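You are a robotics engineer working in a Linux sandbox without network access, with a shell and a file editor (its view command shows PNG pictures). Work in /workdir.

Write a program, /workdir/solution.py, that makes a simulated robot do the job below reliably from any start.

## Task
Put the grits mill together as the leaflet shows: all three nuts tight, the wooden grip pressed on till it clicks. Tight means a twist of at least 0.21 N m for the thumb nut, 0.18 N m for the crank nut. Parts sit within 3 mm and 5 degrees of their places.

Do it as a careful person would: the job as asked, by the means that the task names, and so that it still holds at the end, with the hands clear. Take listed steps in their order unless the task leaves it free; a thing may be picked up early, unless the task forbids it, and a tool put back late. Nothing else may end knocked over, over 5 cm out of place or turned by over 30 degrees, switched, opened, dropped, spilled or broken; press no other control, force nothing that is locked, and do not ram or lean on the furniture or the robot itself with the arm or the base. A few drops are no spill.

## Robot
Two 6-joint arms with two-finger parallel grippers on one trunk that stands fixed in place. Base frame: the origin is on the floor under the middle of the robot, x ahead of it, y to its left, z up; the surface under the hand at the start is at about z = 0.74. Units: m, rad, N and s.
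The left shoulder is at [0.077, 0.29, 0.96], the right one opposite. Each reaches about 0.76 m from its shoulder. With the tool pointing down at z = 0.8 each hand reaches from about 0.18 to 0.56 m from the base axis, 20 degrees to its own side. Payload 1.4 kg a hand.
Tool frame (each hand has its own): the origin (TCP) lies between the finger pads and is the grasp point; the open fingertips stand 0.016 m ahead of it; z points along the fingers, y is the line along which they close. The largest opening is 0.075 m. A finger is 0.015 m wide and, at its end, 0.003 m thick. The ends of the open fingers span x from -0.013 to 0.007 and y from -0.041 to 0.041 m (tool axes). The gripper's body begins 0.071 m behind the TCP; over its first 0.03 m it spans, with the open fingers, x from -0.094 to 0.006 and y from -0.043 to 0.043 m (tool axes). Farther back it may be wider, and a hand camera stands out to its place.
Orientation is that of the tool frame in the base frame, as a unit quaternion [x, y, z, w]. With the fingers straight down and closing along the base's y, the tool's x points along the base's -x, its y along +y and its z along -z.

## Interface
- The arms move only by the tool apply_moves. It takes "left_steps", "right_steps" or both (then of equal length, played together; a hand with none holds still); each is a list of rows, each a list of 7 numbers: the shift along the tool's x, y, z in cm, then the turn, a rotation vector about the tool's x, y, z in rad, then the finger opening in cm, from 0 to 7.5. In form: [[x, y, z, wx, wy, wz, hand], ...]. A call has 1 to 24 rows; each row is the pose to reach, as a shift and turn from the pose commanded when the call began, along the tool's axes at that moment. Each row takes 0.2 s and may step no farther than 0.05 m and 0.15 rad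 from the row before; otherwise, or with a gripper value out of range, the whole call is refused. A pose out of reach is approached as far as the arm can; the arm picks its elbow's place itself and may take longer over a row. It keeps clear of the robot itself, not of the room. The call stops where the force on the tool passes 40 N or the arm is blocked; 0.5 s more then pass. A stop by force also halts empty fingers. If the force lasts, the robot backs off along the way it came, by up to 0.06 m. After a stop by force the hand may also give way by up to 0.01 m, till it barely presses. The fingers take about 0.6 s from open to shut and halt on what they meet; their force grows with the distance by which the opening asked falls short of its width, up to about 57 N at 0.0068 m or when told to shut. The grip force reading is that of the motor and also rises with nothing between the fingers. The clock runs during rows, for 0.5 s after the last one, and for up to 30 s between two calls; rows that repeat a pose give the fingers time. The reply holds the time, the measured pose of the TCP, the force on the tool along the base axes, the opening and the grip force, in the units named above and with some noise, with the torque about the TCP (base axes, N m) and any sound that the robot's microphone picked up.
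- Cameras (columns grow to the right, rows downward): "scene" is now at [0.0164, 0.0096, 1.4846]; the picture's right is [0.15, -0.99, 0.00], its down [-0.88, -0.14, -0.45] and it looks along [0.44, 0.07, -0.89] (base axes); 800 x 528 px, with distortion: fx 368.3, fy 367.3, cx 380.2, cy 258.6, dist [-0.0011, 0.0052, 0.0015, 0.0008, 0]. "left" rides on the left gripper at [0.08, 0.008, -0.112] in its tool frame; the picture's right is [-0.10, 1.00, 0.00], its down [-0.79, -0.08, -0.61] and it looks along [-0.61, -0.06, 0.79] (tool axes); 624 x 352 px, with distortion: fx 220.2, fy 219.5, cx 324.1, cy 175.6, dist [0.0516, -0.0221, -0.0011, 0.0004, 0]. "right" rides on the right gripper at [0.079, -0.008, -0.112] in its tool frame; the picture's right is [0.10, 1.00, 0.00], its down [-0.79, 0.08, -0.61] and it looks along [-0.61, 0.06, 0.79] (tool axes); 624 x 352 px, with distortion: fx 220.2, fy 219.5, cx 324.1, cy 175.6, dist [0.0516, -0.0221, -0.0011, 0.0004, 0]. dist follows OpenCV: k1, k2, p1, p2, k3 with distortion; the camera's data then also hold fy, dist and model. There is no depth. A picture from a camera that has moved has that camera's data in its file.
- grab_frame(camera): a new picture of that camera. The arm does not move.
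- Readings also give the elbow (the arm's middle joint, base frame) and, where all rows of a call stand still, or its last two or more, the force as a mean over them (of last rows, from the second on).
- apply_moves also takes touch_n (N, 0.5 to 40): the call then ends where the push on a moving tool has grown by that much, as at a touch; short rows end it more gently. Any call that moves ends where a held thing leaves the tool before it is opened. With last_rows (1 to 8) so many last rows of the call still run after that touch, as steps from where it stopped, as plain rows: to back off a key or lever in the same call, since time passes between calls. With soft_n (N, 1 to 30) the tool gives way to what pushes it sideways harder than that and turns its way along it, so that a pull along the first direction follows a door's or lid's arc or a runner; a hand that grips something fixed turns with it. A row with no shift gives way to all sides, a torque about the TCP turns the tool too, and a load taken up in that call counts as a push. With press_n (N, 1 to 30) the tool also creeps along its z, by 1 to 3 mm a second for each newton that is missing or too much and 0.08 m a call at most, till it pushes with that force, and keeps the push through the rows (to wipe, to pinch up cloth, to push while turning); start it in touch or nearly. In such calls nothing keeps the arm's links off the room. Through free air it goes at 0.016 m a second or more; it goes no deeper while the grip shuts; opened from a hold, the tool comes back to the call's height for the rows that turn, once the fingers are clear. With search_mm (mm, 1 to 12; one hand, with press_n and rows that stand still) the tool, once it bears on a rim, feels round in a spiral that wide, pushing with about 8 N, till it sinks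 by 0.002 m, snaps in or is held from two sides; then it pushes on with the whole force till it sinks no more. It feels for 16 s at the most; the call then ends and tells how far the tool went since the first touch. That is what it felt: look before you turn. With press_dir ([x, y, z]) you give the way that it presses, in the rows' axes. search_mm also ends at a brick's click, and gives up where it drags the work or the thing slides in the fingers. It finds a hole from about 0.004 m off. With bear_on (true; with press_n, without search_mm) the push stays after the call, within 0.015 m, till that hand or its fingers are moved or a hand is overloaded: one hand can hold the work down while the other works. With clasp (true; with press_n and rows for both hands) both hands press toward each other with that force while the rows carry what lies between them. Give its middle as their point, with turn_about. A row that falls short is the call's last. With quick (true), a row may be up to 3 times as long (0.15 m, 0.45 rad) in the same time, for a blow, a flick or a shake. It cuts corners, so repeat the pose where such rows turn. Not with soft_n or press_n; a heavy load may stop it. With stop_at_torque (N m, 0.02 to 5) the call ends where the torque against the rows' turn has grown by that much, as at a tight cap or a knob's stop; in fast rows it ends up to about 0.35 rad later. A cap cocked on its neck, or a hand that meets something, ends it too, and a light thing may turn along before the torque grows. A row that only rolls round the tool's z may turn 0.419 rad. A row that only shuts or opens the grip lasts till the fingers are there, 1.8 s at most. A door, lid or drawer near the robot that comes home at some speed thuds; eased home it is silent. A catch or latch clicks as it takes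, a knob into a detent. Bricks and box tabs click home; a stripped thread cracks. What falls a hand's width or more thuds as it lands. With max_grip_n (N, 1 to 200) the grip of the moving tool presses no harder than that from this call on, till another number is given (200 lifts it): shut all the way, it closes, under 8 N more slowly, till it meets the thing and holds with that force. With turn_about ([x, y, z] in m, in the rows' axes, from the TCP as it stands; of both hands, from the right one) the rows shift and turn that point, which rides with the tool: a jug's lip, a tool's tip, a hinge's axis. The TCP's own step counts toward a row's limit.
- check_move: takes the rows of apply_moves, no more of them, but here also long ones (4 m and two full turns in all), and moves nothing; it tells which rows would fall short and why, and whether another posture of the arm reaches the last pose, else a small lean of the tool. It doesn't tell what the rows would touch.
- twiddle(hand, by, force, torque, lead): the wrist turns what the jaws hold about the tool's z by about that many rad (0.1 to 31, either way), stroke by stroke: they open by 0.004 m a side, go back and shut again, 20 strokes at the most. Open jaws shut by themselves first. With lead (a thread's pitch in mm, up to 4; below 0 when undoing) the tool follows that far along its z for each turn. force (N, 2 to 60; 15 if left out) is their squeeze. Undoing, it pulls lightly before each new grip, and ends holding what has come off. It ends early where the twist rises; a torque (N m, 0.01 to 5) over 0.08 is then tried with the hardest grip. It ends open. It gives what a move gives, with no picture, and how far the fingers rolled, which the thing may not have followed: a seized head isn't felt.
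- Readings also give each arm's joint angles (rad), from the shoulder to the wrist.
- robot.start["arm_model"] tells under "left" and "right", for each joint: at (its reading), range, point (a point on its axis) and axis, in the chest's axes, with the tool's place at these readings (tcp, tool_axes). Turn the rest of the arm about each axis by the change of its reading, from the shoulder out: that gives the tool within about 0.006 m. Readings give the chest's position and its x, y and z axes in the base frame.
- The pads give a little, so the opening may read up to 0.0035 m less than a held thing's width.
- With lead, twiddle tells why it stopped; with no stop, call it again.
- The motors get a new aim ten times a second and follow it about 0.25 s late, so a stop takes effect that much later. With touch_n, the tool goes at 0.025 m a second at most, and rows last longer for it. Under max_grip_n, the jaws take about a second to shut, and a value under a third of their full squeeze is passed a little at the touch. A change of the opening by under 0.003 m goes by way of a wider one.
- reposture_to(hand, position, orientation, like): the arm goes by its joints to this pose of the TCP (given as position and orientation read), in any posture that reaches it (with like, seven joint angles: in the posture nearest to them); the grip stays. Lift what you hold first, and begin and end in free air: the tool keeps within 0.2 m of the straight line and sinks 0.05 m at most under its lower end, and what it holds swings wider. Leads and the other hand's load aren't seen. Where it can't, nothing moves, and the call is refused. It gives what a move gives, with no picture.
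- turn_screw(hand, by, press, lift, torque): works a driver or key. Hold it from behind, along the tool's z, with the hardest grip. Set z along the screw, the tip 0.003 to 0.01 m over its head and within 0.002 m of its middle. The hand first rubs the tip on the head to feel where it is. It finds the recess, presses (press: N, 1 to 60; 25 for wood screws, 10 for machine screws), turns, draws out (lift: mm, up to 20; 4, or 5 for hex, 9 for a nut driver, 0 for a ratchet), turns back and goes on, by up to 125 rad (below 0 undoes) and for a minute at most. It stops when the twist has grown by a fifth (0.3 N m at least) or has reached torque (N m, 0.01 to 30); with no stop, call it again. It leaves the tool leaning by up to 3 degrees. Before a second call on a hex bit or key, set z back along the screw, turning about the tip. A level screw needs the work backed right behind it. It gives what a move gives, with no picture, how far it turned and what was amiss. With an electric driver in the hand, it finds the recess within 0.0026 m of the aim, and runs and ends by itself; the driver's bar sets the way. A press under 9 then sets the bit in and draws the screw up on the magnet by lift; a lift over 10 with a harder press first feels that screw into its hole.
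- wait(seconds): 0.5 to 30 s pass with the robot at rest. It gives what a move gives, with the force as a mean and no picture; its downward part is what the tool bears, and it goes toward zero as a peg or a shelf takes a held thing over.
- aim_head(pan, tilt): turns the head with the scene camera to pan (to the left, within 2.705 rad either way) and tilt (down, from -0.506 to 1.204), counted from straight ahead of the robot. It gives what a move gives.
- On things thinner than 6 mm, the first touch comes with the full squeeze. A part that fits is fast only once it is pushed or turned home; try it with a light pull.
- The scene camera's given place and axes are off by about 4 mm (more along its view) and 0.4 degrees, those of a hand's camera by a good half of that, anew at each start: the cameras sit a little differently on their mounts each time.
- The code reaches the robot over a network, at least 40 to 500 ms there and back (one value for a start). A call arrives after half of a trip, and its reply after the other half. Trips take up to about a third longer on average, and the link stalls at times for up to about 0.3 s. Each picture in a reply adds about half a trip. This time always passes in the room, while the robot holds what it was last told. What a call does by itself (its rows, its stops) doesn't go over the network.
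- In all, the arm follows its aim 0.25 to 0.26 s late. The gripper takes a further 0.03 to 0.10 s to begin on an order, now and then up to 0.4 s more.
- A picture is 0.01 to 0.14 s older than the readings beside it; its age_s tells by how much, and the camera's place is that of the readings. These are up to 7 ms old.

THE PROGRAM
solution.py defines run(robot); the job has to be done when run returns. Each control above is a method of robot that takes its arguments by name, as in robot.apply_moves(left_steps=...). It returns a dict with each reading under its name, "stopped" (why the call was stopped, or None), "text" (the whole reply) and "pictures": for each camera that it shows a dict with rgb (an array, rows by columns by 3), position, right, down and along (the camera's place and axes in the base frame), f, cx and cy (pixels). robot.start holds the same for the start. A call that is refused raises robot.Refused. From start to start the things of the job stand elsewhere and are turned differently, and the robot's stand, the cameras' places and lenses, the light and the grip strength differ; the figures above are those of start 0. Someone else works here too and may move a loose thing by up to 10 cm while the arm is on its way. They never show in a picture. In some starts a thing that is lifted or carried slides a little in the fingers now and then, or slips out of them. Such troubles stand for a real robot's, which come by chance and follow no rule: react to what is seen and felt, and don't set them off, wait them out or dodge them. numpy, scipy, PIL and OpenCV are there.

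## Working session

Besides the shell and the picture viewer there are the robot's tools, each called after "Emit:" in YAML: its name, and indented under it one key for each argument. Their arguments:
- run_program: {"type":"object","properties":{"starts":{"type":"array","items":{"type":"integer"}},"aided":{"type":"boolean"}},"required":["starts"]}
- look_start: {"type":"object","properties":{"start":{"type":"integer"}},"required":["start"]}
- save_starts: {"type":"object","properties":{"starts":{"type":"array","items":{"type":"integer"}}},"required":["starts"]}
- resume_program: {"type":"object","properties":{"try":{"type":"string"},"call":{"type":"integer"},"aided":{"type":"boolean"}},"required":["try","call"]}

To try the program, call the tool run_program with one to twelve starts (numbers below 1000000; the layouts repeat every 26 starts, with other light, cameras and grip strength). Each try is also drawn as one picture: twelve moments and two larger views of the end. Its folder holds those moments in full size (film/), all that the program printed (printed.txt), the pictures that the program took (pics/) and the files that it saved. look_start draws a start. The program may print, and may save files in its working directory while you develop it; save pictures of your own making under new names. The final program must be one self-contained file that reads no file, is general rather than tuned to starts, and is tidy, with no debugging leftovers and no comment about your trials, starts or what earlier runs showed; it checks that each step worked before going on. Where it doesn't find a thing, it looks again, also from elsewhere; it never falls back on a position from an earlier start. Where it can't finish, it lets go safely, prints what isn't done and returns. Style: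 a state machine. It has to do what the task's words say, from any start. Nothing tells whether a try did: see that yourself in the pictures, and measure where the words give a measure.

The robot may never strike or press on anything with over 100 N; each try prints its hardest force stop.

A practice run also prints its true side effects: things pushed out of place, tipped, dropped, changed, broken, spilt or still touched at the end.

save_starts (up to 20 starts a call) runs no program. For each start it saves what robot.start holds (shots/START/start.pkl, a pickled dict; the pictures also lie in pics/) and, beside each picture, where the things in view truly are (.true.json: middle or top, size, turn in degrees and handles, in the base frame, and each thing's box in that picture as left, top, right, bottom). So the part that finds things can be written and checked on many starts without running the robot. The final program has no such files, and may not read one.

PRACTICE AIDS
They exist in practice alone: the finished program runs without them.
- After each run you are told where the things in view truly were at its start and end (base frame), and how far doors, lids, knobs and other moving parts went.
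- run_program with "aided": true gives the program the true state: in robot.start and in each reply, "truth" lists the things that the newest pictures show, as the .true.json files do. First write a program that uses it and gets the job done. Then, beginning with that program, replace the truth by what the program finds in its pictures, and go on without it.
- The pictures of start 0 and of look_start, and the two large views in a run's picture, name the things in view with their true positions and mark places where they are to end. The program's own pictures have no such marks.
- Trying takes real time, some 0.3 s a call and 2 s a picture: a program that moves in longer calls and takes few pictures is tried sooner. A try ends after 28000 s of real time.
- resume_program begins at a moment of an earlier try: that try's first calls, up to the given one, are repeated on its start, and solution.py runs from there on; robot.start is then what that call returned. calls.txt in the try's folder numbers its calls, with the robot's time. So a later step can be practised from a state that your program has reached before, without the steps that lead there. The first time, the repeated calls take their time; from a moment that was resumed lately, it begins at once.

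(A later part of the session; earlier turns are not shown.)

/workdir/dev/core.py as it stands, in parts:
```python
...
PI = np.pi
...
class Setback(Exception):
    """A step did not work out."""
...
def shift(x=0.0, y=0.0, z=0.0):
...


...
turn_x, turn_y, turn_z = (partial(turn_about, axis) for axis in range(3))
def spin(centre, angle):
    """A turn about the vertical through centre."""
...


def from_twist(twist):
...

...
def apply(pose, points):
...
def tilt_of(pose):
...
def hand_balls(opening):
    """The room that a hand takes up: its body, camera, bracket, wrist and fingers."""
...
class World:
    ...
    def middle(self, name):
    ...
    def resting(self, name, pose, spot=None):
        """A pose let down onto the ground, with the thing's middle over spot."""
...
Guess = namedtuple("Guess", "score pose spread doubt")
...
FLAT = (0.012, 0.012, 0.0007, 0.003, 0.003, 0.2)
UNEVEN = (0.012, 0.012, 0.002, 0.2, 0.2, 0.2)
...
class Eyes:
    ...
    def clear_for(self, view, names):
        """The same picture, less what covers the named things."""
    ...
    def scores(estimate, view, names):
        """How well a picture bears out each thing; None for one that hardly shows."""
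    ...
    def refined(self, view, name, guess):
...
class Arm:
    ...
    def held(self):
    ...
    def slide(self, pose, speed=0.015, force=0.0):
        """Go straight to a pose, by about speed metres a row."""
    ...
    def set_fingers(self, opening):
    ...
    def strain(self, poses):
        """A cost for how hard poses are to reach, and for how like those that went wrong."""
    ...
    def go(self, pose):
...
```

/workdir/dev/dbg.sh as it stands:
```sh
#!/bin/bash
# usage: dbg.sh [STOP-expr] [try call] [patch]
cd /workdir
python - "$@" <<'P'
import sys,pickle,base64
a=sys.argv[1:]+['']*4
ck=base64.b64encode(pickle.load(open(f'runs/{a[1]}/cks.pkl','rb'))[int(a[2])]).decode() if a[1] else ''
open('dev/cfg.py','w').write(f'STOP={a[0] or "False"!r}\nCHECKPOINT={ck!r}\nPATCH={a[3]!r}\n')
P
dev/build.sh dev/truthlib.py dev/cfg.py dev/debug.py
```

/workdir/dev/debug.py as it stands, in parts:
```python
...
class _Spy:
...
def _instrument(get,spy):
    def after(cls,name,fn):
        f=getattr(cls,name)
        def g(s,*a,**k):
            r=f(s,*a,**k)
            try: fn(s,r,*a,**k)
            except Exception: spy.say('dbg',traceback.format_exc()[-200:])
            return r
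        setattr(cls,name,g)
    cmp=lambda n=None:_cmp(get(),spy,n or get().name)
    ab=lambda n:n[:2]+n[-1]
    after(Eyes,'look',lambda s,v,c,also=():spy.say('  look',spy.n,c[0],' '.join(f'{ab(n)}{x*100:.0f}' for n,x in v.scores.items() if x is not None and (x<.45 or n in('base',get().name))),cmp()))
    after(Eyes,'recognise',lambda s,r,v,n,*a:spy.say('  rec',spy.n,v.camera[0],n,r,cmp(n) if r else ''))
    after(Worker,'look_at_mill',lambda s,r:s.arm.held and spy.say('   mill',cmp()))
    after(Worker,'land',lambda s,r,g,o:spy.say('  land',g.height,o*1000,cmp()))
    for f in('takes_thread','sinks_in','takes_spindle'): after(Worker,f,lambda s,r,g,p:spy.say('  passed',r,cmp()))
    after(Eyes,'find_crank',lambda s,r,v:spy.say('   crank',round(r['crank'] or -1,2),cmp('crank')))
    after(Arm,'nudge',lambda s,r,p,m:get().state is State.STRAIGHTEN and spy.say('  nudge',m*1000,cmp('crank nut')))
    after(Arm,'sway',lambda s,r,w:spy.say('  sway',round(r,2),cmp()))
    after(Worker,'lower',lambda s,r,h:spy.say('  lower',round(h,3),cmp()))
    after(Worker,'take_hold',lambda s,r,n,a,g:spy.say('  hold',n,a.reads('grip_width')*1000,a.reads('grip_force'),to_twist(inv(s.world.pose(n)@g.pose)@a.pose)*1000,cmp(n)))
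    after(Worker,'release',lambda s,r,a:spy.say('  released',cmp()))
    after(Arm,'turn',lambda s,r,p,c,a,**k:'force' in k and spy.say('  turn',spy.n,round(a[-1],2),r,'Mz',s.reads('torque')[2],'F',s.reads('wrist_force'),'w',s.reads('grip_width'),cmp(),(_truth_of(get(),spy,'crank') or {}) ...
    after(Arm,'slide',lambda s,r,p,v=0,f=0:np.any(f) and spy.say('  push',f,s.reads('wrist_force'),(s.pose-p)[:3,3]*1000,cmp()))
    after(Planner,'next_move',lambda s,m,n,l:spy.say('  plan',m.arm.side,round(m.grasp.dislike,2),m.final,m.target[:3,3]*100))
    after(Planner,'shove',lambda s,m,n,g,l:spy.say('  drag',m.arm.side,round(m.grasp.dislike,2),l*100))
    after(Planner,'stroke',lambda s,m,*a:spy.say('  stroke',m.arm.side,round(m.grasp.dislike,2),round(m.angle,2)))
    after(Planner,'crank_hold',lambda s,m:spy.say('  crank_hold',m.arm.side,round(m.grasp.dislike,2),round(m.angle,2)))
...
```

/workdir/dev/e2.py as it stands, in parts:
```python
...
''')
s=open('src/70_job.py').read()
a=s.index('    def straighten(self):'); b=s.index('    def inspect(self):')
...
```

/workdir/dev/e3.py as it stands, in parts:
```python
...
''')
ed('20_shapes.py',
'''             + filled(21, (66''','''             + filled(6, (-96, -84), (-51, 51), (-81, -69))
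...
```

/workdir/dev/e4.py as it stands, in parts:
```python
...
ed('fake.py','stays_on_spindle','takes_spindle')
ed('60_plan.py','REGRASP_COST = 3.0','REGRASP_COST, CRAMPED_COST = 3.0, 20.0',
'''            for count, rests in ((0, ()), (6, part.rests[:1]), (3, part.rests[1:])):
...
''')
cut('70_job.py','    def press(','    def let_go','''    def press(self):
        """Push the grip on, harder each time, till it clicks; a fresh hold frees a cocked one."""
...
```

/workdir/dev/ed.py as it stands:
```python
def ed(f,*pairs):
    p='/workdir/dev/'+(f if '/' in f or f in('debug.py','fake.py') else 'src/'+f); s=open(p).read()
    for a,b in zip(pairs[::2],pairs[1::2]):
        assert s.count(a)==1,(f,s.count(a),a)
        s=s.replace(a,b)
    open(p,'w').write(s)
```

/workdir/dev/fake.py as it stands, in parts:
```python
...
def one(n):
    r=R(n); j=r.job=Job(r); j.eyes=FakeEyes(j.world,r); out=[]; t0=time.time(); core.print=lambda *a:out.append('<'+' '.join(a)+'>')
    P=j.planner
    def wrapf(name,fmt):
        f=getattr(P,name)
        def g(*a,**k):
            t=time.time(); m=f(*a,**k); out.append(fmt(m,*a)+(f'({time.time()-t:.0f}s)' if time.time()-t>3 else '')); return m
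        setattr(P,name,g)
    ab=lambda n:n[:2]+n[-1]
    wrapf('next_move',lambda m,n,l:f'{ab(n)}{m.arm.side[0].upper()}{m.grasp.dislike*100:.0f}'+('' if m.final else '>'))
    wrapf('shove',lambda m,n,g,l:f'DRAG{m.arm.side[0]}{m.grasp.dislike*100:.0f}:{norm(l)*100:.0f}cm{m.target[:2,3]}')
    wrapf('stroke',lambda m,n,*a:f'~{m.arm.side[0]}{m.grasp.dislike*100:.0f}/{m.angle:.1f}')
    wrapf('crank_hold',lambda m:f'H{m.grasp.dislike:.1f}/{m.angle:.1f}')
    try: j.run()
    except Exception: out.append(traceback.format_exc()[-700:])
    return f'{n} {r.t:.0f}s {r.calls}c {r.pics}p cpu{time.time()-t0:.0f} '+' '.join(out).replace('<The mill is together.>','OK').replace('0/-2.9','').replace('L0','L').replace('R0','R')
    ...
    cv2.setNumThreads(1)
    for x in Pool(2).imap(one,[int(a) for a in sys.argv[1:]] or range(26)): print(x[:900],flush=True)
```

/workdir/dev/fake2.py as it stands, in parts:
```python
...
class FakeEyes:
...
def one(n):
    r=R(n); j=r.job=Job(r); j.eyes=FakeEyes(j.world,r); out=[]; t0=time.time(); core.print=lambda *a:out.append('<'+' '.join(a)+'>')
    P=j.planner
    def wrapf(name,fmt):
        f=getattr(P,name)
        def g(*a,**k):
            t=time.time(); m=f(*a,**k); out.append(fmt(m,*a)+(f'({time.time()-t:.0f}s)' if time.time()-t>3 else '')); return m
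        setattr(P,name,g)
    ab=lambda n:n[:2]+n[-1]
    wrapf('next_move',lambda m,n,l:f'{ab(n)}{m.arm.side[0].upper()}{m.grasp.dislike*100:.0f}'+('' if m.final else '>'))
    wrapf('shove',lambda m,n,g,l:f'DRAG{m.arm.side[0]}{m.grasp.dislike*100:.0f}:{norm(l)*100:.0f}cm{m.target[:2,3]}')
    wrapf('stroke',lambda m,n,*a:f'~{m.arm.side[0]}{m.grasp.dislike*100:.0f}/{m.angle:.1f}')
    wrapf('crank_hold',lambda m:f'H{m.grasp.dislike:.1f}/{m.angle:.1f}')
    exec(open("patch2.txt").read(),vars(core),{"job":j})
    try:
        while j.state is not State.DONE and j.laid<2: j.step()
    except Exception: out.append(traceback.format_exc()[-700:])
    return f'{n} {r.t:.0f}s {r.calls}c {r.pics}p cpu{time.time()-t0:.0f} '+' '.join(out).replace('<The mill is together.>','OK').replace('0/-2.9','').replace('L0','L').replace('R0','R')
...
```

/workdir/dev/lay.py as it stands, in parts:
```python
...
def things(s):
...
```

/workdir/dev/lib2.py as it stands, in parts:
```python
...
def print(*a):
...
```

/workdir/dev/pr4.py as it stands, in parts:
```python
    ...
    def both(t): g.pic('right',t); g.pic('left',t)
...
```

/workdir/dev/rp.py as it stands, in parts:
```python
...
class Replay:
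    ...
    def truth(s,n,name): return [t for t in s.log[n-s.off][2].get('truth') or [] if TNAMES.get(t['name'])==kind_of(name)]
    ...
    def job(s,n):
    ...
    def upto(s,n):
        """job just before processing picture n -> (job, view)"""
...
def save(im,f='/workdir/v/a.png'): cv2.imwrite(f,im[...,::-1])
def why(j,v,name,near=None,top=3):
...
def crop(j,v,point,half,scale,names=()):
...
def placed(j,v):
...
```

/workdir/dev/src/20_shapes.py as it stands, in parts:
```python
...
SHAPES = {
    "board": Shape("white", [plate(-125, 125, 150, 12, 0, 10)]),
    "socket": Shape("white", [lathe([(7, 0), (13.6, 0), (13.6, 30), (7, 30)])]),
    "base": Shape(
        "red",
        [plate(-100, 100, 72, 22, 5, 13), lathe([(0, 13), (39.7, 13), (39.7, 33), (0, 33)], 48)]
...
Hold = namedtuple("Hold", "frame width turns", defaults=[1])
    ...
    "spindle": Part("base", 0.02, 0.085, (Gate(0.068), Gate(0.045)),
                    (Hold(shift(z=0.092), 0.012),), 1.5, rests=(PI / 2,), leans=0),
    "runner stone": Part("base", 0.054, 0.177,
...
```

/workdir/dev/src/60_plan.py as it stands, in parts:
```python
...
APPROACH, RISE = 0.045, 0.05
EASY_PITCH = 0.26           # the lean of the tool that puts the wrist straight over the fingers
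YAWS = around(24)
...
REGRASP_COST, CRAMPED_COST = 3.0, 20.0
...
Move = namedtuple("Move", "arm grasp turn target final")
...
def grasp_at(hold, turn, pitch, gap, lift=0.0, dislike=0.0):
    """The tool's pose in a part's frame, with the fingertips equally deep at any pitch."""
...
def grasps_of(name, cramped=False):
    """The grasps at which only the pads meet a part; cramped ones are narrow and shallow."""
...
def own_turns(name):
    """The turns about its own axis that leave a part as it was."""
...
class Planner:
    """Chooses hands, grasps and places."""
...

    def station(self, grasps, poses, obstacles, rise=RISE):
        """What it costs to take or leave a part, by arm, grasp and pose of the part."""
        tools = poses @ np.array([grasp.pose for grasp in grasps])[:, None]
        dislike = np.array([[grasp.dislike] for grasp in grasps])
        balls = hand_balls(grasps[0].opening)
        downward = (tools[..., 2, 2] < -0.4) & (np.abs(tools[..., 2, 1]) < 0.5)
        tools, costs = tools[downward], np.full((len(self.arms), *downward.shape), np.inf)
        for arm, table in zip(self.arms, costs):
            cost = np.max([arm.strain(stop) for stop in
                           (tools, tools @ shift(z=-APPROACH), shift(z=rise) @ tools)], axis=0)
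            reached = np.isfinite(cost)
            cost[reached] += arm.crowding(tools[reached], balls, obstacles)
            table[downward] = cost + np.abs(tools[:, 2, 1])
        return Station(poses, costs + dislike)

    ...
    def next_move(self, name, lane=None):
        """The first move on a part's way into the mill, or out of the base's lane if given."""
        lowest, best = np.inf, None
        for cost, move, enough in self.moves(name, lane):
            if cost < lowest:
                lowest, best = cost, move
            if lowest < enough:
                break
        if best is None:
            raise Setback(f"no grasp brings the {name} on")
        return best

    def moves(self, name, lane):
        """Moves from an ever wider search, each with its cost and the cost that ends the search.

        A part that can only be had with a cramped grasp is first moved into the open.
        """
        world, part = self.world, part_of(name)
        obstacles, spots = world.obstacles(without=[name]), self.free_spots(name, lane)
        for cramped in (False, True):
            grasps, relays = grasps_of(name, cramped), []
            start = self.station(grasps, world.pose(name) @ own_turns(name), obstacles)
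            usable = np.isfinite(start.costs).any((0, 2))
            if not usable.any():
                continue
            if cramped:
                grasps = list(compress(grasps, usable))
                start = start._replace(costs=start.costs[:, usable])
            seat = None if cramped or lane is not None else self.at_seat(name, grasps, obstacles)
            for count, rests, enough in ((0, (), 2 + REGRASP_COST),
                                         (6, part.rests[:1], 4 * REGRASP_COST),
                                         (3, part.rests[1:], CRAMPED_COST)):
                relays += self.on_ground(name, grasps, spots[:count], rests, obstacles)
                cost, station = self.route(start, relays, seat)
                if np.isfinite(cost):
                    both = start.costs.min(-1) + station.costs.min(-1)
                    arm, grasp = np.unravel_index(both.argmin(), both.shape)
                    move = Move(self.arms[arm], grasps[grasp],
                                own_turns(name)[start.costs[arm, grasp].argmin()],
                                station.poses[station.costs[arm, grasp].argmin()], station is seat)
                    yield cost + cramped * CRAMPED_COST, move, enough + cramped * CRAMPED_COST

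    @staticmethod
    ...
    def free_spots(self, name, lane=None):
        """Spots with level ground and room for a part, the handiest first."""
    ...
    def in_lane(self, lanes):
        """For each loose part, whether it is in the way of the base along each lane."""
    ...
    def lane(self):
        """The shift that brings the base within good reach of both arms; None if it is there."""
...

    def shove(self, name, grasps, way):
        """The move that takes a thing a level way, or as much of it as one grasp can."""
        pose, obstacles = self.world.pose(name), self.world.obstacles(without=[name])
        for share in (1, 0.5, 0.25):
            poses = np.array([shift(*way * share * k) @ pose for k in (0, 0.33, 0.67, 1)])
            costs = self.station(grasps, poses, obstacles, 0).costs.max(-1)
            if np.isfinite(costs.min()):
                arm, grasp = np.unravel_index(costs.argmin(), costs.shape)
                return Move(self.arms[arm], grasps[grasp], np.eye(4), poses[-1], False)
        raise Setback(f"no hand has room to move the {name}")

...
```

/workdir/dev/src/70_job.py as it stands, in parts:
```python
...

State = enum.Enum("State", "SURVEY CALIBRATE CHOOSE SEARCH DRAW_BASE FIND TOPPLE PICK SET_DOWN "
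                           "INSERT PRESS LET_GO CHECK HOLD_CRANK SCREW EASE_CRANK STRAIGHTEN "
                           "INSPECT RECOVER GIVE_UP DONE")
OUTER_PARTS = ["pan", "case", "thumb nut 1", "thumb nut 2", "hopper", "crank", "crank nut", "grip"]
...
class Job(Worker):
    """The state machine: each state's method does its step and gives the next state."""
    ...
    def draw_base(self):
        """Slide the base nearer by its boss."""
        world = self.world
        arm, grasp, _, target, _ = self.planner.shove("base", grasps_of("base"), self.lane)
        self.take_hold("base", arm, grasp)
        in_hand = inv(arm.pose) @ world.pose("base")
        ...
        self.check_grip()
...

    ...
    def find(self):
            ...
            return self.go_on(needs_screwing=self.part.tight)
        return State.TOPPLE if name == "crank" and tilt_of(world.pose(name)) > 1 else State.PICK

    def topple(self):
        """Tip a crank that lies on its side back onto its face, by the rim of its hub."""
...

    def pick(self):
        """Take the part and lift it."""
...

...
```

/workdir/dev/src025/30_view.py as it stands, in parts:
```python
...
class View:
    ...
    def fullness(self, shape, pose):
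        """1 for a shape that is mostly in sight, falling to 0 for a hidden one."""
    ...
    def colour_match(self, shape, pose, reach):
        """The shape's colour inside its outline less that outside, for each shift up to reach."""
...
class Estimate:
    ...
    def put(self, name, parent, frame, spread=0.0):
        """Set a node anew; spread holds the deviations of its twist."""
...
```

```bash
cd /workdir/dev; python - <<'E'
from ed import ed
ed('20_shapes.py','1.5, rests=(PI / 2,), leans=0)','1.5, rests=(PI / 2, 0), leans=0)')
E
./build.sh; cat > t_r7.py <<'E'
from rp import *
from multiprocessing import Pool
cv2.setNumThreads(1)
def one(a):
    st,ns=a; r=Replay(f'026_start{st}'); ims=[]
    for n in ns:
        j,v=r.upto(n); t=r.truth(n,'spindle')
        if not t: continue
        c=np.array(t[0]['centre'])
        if v.camera[0]!='s': v=placed(j,v)
        else: j.world.things.remove('spindle')
        print(st,n,v.camera[0],(c*100).round(),end=' '); why(j,v,'spindle',None if v.camera[0]=='s' else c)
        g=j.eyes.refined(j.eyes.clear_for(v,['spindle']),'spindle',Guess(0,j.world.resting('spindle',np.eye(4),c),FLAT,0)); j.world.put('spindle',None,g.pose,FLAT)
        seen=j.eyes.seen(v,'spindle'); print('     true',round(g.score,2),j.eyes.scores(j.world.estimate,v,['spindle']),v.colour_match(SHAPES['spindle'],seen,0),v.fullness(SHAPES['spindle'],seen),flush=True)
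        ims.append(crop(j,v,c,90,1))
    return ims
ims=sum(Pool(2).map(one,[(520,(43,47,51)),(534,(42,46)),(552,(41,45)),(532,(62,))],1),[])
save(np.vstack([np.hstack(ims[:4]),np.hstack(ims[4:8])]))
E
OMP_NUM_THREADS=1 python t_r7.py; grep -n "steel" src/30_view.py
```

```text
534 42 s [48. -6. 81.] spindle False [57  3 81]T0:0.82 [58 26 82]T0:0.76 [ 35 -27  76]T90:0.72
     true 1.05 {'spindle': np.float64(0.715430700879293)} [[0.167]] 1.0
520 43 s [50. 18. 81.] spindle True [39 49 82]T0:0.91 [25 48 76]T90:0.87 [33 47 82]T0:0.77
     true 0.88 {'spindle': np.float64(0.5994224718971427)} [[0.05]] 1.0
534 46 r [48. -6. 81.] spindle True [56 -1 75]T90:0.92 [53 -3 75]T90:0.83 [53 -3 81]T0:0.79
     true 0.93 {'spindle': np.float64(0.4876537248703754)} [[0.41]] 1.0
520 47 l [50. 18. 81.] spindle False [50 18 81]T0:0.81 [62 26 75]T90:0.67 [60 31 81]T0:0.56
     true 0.84 {'spindle': np.float64(0.5220759344826678)} [[0.195]] 1.0
552 41 s [50.  3. 81.] spindle False [31 46 82]T0:0.72 [25 46 82]T0:0.64 [53 39 81]T0:0.63
     true 1.02 {'spindle': np.float64(0.718297216182072)} [[0.053]] 1.0
552 45 l [50.  3. 81.] spindle False [50  2 81]T10:0.70 [ 42 -33  82]T0:0.65 [62  4 75]T90:0.62
     true 0.96 {'spindle': np.float64(0.691651882414604)} [[0.093]] 1.0
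532 62 l [46. 30. 82.] spindle True [47 30 82]T0:1.12 [52 39 76]T90:0.77 [53 39 76]T90:0.72
     true 0.95 {'spindle': np.float64(0.480516293921036)} [[0.46]] 1.0multiprocessing.pool.RemoteTraceback: 
"""
Traceback (most recent call last):
  File "/workdir/dev/t_r7.py", line 7, in one
    j,v=r.upto(n); t=r.truth(n,'spindle')
        ~~~~~~^^^
  File "/workdir/dev/rp.py", line 43, in upto
    while 1: j.step()
             ~~~~~~^^
  File "/workdir/dev/core.py", line 2119, in step
    self.state = getattr(self, self.state.name.lower())()
                 ~~~~~~~~~~~~~~~~~~~~~~~~~~~~~~~~~~~~~~^^
  File "/workdir/dev/core.py", line 2156, in choose
    self.overlook(doubted=self.name if self.visits[self.name, State.FIND] % 4 == 3 else None)
    ~~~~~~~~~~~~~^^^^^^^^^^^^^^^^^^^^^^^^^^^^^^^^^^^^^^^^^^^^^^^^^^^^^^^^^^^^^^^^^^^^^^^^^^^^
  File "/workdir/dev/core.py", line 1842, in overlook
    view = self.eyes.take_picture("scene")
  File "/workdir/dev/rp.py", line 38, in g
    v=f(e,c)
  File "/workdir/dev/core.py", line 958, in take_picture
    view = View(f"{camera} camera", self.link.picture(camera))
                                    ~~~~~~~~~~~~~~~~~^^^^^^^^
  File "/workdir/dev/core.py", line 771, in picture
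    return self.robot.grab_frame(camera=camera)["pictures"][camera]
           ~~~~~~~~~~~~~~~~~~~~~~~~~~~~~~~~~~~~~~~~~~~~~~~~^^^^^^^^
KeyError: 'scene'
"""

The above exception was the direct cause of the following exception:

Traceback (most recent call last):
  File "/workdir/dev/t_r7.py", line 17, in <module>
    ims=sum(Pool(2).map(one,[(520,(43,47,51)),(534,(42,46)),(552,(41,45)),(532,(62,))],1),[])
            ~~~~~~~~~~~^^^^^^^^^^^^^^^^^^^^^^^^^^^^^^^^^^^^^^^^^^^^^^^^^^^^^^^^^^^^^^^^^^
KeyError: 'scene'
```

View /workdir/v/a.png

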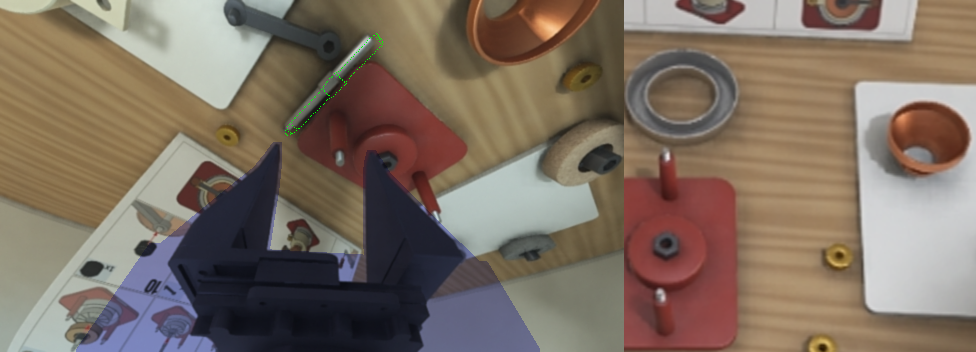

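```bash
cd /workdir/dev; python - <<'E'
from ed import ed
import re
ed('20_shapes.py','1.5, rests=(PI / 2, 0), leans=0)','1.5, rests=(PI / 2,), leans=0)')
s=open('src/70_job.py').read()
a=s.index('    def topple(self):'); b=s.index('    def pick(self):')
open('src/70_job.py','w').write(s[:a]+s[b:])
ed('70_job.py','''        return State.TOPPLE if name == "crank" and tilt_of(world.pose(name)) > 1 else State.PICK''','''        return State.PICK''',
'''"SURVEY CALIBRATE CHOOSE SEARCH DRAW_BASE FIND TOPPLE PICK SET_DOWN "
                           "INSERT PRESS LET_GO CHECK HOLD_CRANK SCREW EASE_CRANK STRAIGHTEN "
                           "INSPECT RECOVER GIVE_UP DONE")''','''"SURVEY CALIBRATE CHOOSE SEARCH DRAW_BASE FIND PICK SET_DOWN INSERT "
                           "PRESS LET_GO CHECK HOLD_CRANK SCREW EASE_CRANK STRAIGHTEN INSPECT "
                           "RECOVER GIVE_UP DONE")''',
'''self.planner.shove("base", grasps_of("base"), self.lane)''','''self.planner.base_move(self.lane)''')
ed('60_plan.py','''    def station(self, grasps, poses, obstacles, rise=RISE):''','''    def station(self, grasps, poses, obstacles, rise=RISE, most_lean=0.5):''',
'''(np.abs(tools[..., 2, 1]) < 0.5)''','''(np.abs(tools[..., 2, 1]) < most_lean)''',
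'''        lowest, best = np.inf, None
        for cost, move, enough in self.moves(name, lane):
''','''        on_its_side = name == "crank" and tilt_of(self.world.pose(name)) > 1
        lowest, best = np.inf, None
        for cost, move, enough in self.rightings(lane) if on_its_side else self.moves(name, lane):
''',
'''                    both = start.costs.min(-1) + station.costs.min(-1)
                    arm, grasp = np.unravel_index(both.argmin(), both.shape)
                    move = Move(self.arms[arm], grasps[grasp],
                                own_turns(name)[start.costs[arm, grasp].argmin()],
                                station.poses[station.costs[arm, grasp].argmin()], station is seat)
                    yield cost + cramped * CRAMPED_COST, move, enough + cramped * CRAMPED_COST
''','''                    _, move = self.cheapest(name, grasps, start, station, final=station is seat)
                    yield cost + cramped * CRAMPED_COST, move, enough + cramped * CRAMPED_COST

    def rightings(self, lane):
        """Moves that lean a crank on its side so far over that it settles on its face."""
        world, obstacles = self.world, self.world.obstacles(without=["crank"])
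        side = np.sign(world.pose("crank")[2, 1])
        holds = [Hold(shift(x, 0.005 * side, 0.005) @ turn_x(-side * PI / 2), 0.0084)
                 for x in (0.026, 0.042, 0.058)]
        grasps = [grasp_at(hold, turn, EASY_PITCH + step, 0.016)
                  for hold, turn, step in product(holds, (0, PI), np.linspace(-0.72, 0.72, 13))]
        start = self.station(grasps, world.pose("crank")[None], obstacles)
        for spot in self.free_spots("crank", lane):
            leant = np.array([world.resting("crank", turn_z(yaw) @ turn_x(0.75 * side), spot)
                              for yaw in YAWS])
            end = self.station(grasps, shift(z=0.008) @ leant, obstacles, most_lean=0.7)
            yield *self.cheapest("crank", grasps, start, end), 0

    def cheapest(self, name, grasps, start, end, final=False):
        """The cheapest move from one station to another, after its cost."""
        costs = start.costs.min(-1) + end.costs.min(-1)
        arm, grasp = np.unravel_index(costs.argmin(), costs.shape)
        return costs.min(), Move(self.arms[arm], grasps[grasp],
                                 own_turns(name)[start.costs[arm, grasp].argmin()],
                                 end.poses[end.costs[arm, grasp].argmin()], final)
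''',
'''    def shove(self, name, grasps, way):
        """The move that takes a thing a level way, or as much of it as one grasp can."""
        pose, obstacles = self.world.pose(name), self.world.obstacles(without=[name])
''','''    def base_move(self, way):
        """The move that takes the base a level way, or as much of it as one grasp can."""
        pose, obstacles = self.world.pose("base"), self.world.obstacles(without=["base"])
        grasps = grasps_of("base")
''','''raise Setback(f"no hand has room to move the {name}")''','''raise Setback("no hand has room to move the base")''')
ed('debug.py',"after(Planner,'shove',lambda s,m,n,g,l:","after(Planner,'base_move',lambda s,m,l:")
ed('fake.py',"wrapf('shove',lambda m,n,g,l:","wrapf('base_move',lambda m,l:")
E
cat > patch2.txt <<'E'
job.laid=0; job.dropped=0
def drop(s):
    w,arm=s.world,s.arm; rg=np.random.default_rng(); spot=s.planner.free_spots("spindle")[rg.integers(3)]; a=rg.random()*6.28
    c=w.middle("spindle"); tip=shift(*c)@from_twist([0,0,0,.25*np.cos(a),.25*np.sin(a),0])@shift(*-c)
    T=np.array([shift(*(spot-c[:2])*k,-.01)@spin(c,y)@tip@arm.pose for k in (1,.7,.4) for y in YAWS]); arm.go(T[(arm.strain(T)+np.repeat([0,1,2],24)).argmin()]); arm.set_fingers(.07); arm.slide(shift(z=.08)@arm.pose,.04)
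    w.put("spindle",None,w.resting("spindle",w.pose("spindle")),UNEVEN); w.held.clear(); s.state=State.CHOOSE
def step(s,_f=Job.step,drop=drop):
    st,w=s.state,s.world
    _f(s)
    if st is State.CALIBRATE:
        s.todo=["crank"] if s.planner.lane() is not None and any(s.planner.in_lane(s.planner.lane()).values()) else ["bed stone","spindle","crank"]
        print("todo",*s.todo)
        if s.todo[0]=="crank": s.visits["base",State.DRAW_BASE]=5
    if st is State.CHECK and s.state is State.CHOOSE: print(s.name,"in")
    if st is State.FIND and s.name=="crank": s.laid+=1; print(f"T{np.degrees(tilt_of(w.pose('crank'))):.0f}")
    try:
        if st is State.PICK and s.lane is None and s.state is not State.RECOVER:
            if s.name=="spindle" and not s.dropped: s.dropped=1; drop(s)
    except Setback as e: print("patch",str(e)); s.state=State.RECOVER
Job.step=step
def moves(s,name,lane,_f=Planner.moves):
    if name!="crank":
        yield from _f(s,name,lane); return
    w=s.world; ob=w.obstacles(without=[name])
    G=[grasp_at(Hold(shift(.084,0,.025)@turn_z(PI/2),.0076),t,p,.02) for t in (0,PI) for p in (-.6,-.5,.5,.6,.7,.8,.9,1,1.1)]
    a=s.station(G,w.pose(name)[None],ob)
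    for spot in s.free_spots(name):
        P=np.array([shift(z=.002)@w.resting(name,turn_z(y)@turn_x(r),spot) for y in YAWS for r in (PI/2,-PI/2)])
        b=s.station(G,P,ob); b=b._replace(costs=b.costs+3*np.random.default_rng().random(len(P)))
        yield *s.cheapest(name,G,a,b),0
Planner.moves=moves
E
./build.sh; sed -e 's/    try: j.run()/    exec(open("patch2.txt").read(),vars(core),{"job":j})\n    try:\n        while j.state is not State.DONE and j.laid<5: j.step()/' -e 's/Pool(2).imap/Pool(2,maxtasksperchild=1).imap/' fake.py > fake2.py
cat > t_r5.py <<'E'
from rp import *
import enum,time
core.State=enum.Enum("State",[s.name for s in State]+["TOPPLE"])
for run,n in (('025_start223',486),('026_start526',101),('026_start526',123),('026_start557',108)):
    j=Replay(run).job(n); w=j.world; t=time.time()
    try: m=j.planner.next_move('crank'); print(run,m.arm.side,round(m.grasp.dislike,2),m.target[:3,3],(w.pose('crank')@m.grasp.pose)[2],(m.target@m.grasp.pose)[2],round(time.time()-t))
    except Setback as e: print(run,e)
E
OMP_NUM_THREADS=1 python t_r5.py; OMP_NUM_THREADS=1 timeout 280 python fake2.py 0 5 7 13
```

```text
025_start223 no grasp brings the crank on
026_start526 no grasp brings the crank on
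026_start526 no grasp brings the crank on
026_start557 no grasp brings the crank on
0 245s 100c 32p cpu37 <todo bed stone spindle crank> beeL(3s) <bed stone in> speL(3s) speL(3s) <spindle in> <T0> <crank: no grasp brings the crank on> <T0> <crank: no grasp brings the crank on> <T0> <crank: no grasp brings the crank on> <T0> <crank: no grasp brings the crank on> <T0>
5 126s 45c 16p cpu17 <todo crank> <T24> <crank: no grasp brings the crank on> <T24> <crank: no grasp brings the crank on> <T24> <crank: no grasp brings the crank on> <T24> <crank: no grasp brings the crank on> <T24>
7 160s 60c 18p cpu14 <todo crank> <T0> crkR64> <T90> <crank: no grasp brings the crank on> <T90> <crank: no grasp brings the crank on> <T0> crkR64> <T90>
13 99s 35c 16p cpu9 <todo crank> <T0> <crank: no grasp brings the crank on> <T0> <crank: no grasp brings the crank on> <T0> <crank: no grasp brings the crank on> <T0> <crank: no grasp brings the crank on> <T0>
```

```bash
cd /workdir/dev; cat > t_r8.py <<'E'
from rp import *
np.set_printoptions(precision=1)
def low(T,op):
    b=hand_balls(op); g=apply(T,b[:,:3])[:,2]-b[:,3]-np.clip(.4*b[:,3],.0006,.006); return f'{g.min()*1000:.0f}{(b[g.argmin()]*1000).round().astype(int)}'
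def rest(P): return shift(z=-apply(P,SHAPES['crank'].points)[:,2].min())@P
h=Hold(shift(.04,.005,.005)@turn_x(-PI/2),.0084)
for p in (-.2,0,.26,.5,.75,1):
    g=grasp_at(h,0,p,.016); print('A',p,low(rest(turn_x(PI/2))@g.pose,g.opening),low(shift(z=.008)@rest(turn_x(.75))@g.pose,g.opening),(turn_x(.75)@g.pose)[2,:3].round(2).tolist())
h=Hold(shift(.084,0,.025)@turn_z(PI/2),.0076)
for p in (-.6,-.5,.5,.6,.7,.8,.9,1,1.1,1.3,1.57,1.8):
    g=grasp_at(h,0,p,.02); r=max((1,-1),key=lambda r:-(turn_x(r*PI/2)@g.pose)[2,2]); print('B',p,[low(rest(turn_x(r*a))@g.pose,g.opening) for a in (0,.7,PI/2)])
E
python t_r8.py
```

```text
A -0.2 8[-6 14 14  2] 7[-6 14 14  2] [0.14, -0.73, -0.67]
A 0 8[-6 14 14  2] 7[-6 14 14  2] [-0.0, -0.73, -0.68]
A 0.26 9[ 4 14 14  2] 7[ 4 14 14  2] [-0.18, -0.73, -0.66]
A 0.5 9[ 4 14 14  2] 7[ 4 14 14  2] [-0.33, -0.73, -0.6]
A 0.75 9[ 4 14 14  2] 7[ 4 14 14  2] [-0.46, -0.73, -0.5]
A 1 -13[  87   -9 -121   21] -12[  87    9 -121   21] [-0.57, -0.73, -0.37]
B -0.6 ['16[-6 15 14  2]', '18[ 4 15 14  2]', '-16[  87   -9 -121   21]']
B -0.5 ['16[-6 15 14  2]', '18[ 4 15 14  2]', '-31[  87   -9 -121   21]']
B 0.5 ['17[ 4 15 14  2]', '19[-6 15 14  2]', '-41[-86  20 -55   6]']
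B 0.6 ['17[ 4 15 14  2]', '20[-6 15 14  2]', '-31[-86  20 -55   6]']
B 0.7 ['17[ 4 15 14  2]', '20[ 1 15 14  2]', '-21[-86  20 -55   6]']
B 0.8 ['17[ 4 15 14  2]', '20[ 4 15 14  2]', '-11[-86  20 -55   6]']
B 0.9 ['11[  87   -9 -121   21]', '19[ 4 15 14  2]', '-0[-86  20 -55   6]']
B 1 ['-5[  87   -9 -121   21]', '19[ 4 15 14  2]', '2[-6 15 14  2]']
B 1.1 ['-21[  87   -9 -121   21]', '18[ 4 15 14  2]', '2[-6 15 14  2]']
B 1.3 ['-52[  87   -9 -121   21]', '17[ 4 15 14  2]', '3[-6 15 14  2]']
B 1.57 ['-91[  87   -9 -121   21]', '14[  87   -9 -121   21]', '3[-6 15 14  2]']
B 1.8 ['-119[  87   -9 -121   21]', '-23[  87   -9 -121   21]', '2[ 4 15 14  2]']
```

```bash
cd /workdir/dev; python - <<'E'
from ed import ed
ed('60_plan.py','turn_x(0.75 * side)','turn_x(0.82 * side)')
ed('./patch2.txt','(-.6,-.5,.5,.6,.7,.8,.9,1,1.1)','(-.6,-.5,.65,.72,.8,.9)','for r in (PI/2,-PI/2)','for r in (1.35,-1.35)',
'''        yield *s.cheapest(name,G,a,b),0
''','''        yield *s.cheapest(name,G,a,b),0
    G2=grasps_of(name); a=s.station(G2,w.pose(name)[None],ob)
    for spot in s.free_spots(name)[:3]:
        P=np.array([w.resting(name,turn_z(y),spot) for y in YAWS]); b=s.station(G2,P,ob); b=b._replace(costs=b.costs+s.station(G,P,ob).costs.min((0,1))+50)
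        yield *s.cheapest(name,G2,a,b),0
''')
E
./build.sh; OMP_NUM_THREADS=1 python t_r5.py; OMP_NUM_THREADS=1 timeout 280 python fake2.py 0 5 7 13
```

```text
025_start223 left 0.6 [0.376 0.363 0.767] [-0.734  0.009 -0.679  0.761] [-0.554 -0.682 -0.477  0.778] 24
026_start526 right 0.12 [ 0.4   -0.501  0.757] [-0.345  0.174 -0.922  0.767] [-0.271 -0.682 -0.679  0.77 ] 10
026_start526 right 0.12 [ 0.4   -0.501  0.757] [-0.37   0.    -0.929  0.765] [-0.271 -0.682 -0.679  0.77 ] 11
026_start557 left 0.0 [ 0.364 -0.273  0.767] [-0.258  0.001 -0.966  0.775] [-0.188 -0.682 -0.707  0.78 ] 18
0 333s 143c 36p cpu91 <todo bed stone spindle crank> beeL(3s) <bed stone in> speL speL <spindle in> <T0> crkR>(15s) <T0> crkL64>(14s) <T90> crkR>(15s) <T90> crkR>(14s) <T90>
5 184s 76c 20p cpu70 <todo crank> <T24> crkR24>(13s) <T0> crkR54>(13s) <T90> crkR>(17s) <T90> crkR>(17s) <T90>
7 182s 78c 20p cpu44 <todo crank> <T0> crkR54>(7s) <T90> crkR>(10s) <T90> crkL>(10s) <T90> crkL>(11s) <T90>
13 181s 75c 20p cpu37 <todo crank> <T0> crkR46>(9s) <T90> crkR>(8s) <T90> crkR>(8s) <T90> crkR>(7s) <T90>
```

```bash
cd /workdir/dev; python - <<'E'
from ed import ed
ed('60_plan.py','''grasps, start, end), 0''','''grasps, start, end), REGRASP_COST''')
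ed('./patch2.txt','''yield *s.cheapest(name,G,a,b),0''','''yield *s.cheapest(name,G,a,b),20''','''yield *s.cheapest(name,G2,a,b),0''','''yield *s.cheapest(name,G2,a,b),100''')
E
cd ..; dev/dbg.sh "spy.t>400" "" "" "$(cat dev/patch2.txt)"; python -c "import solution"
```

```text
(no output)
```

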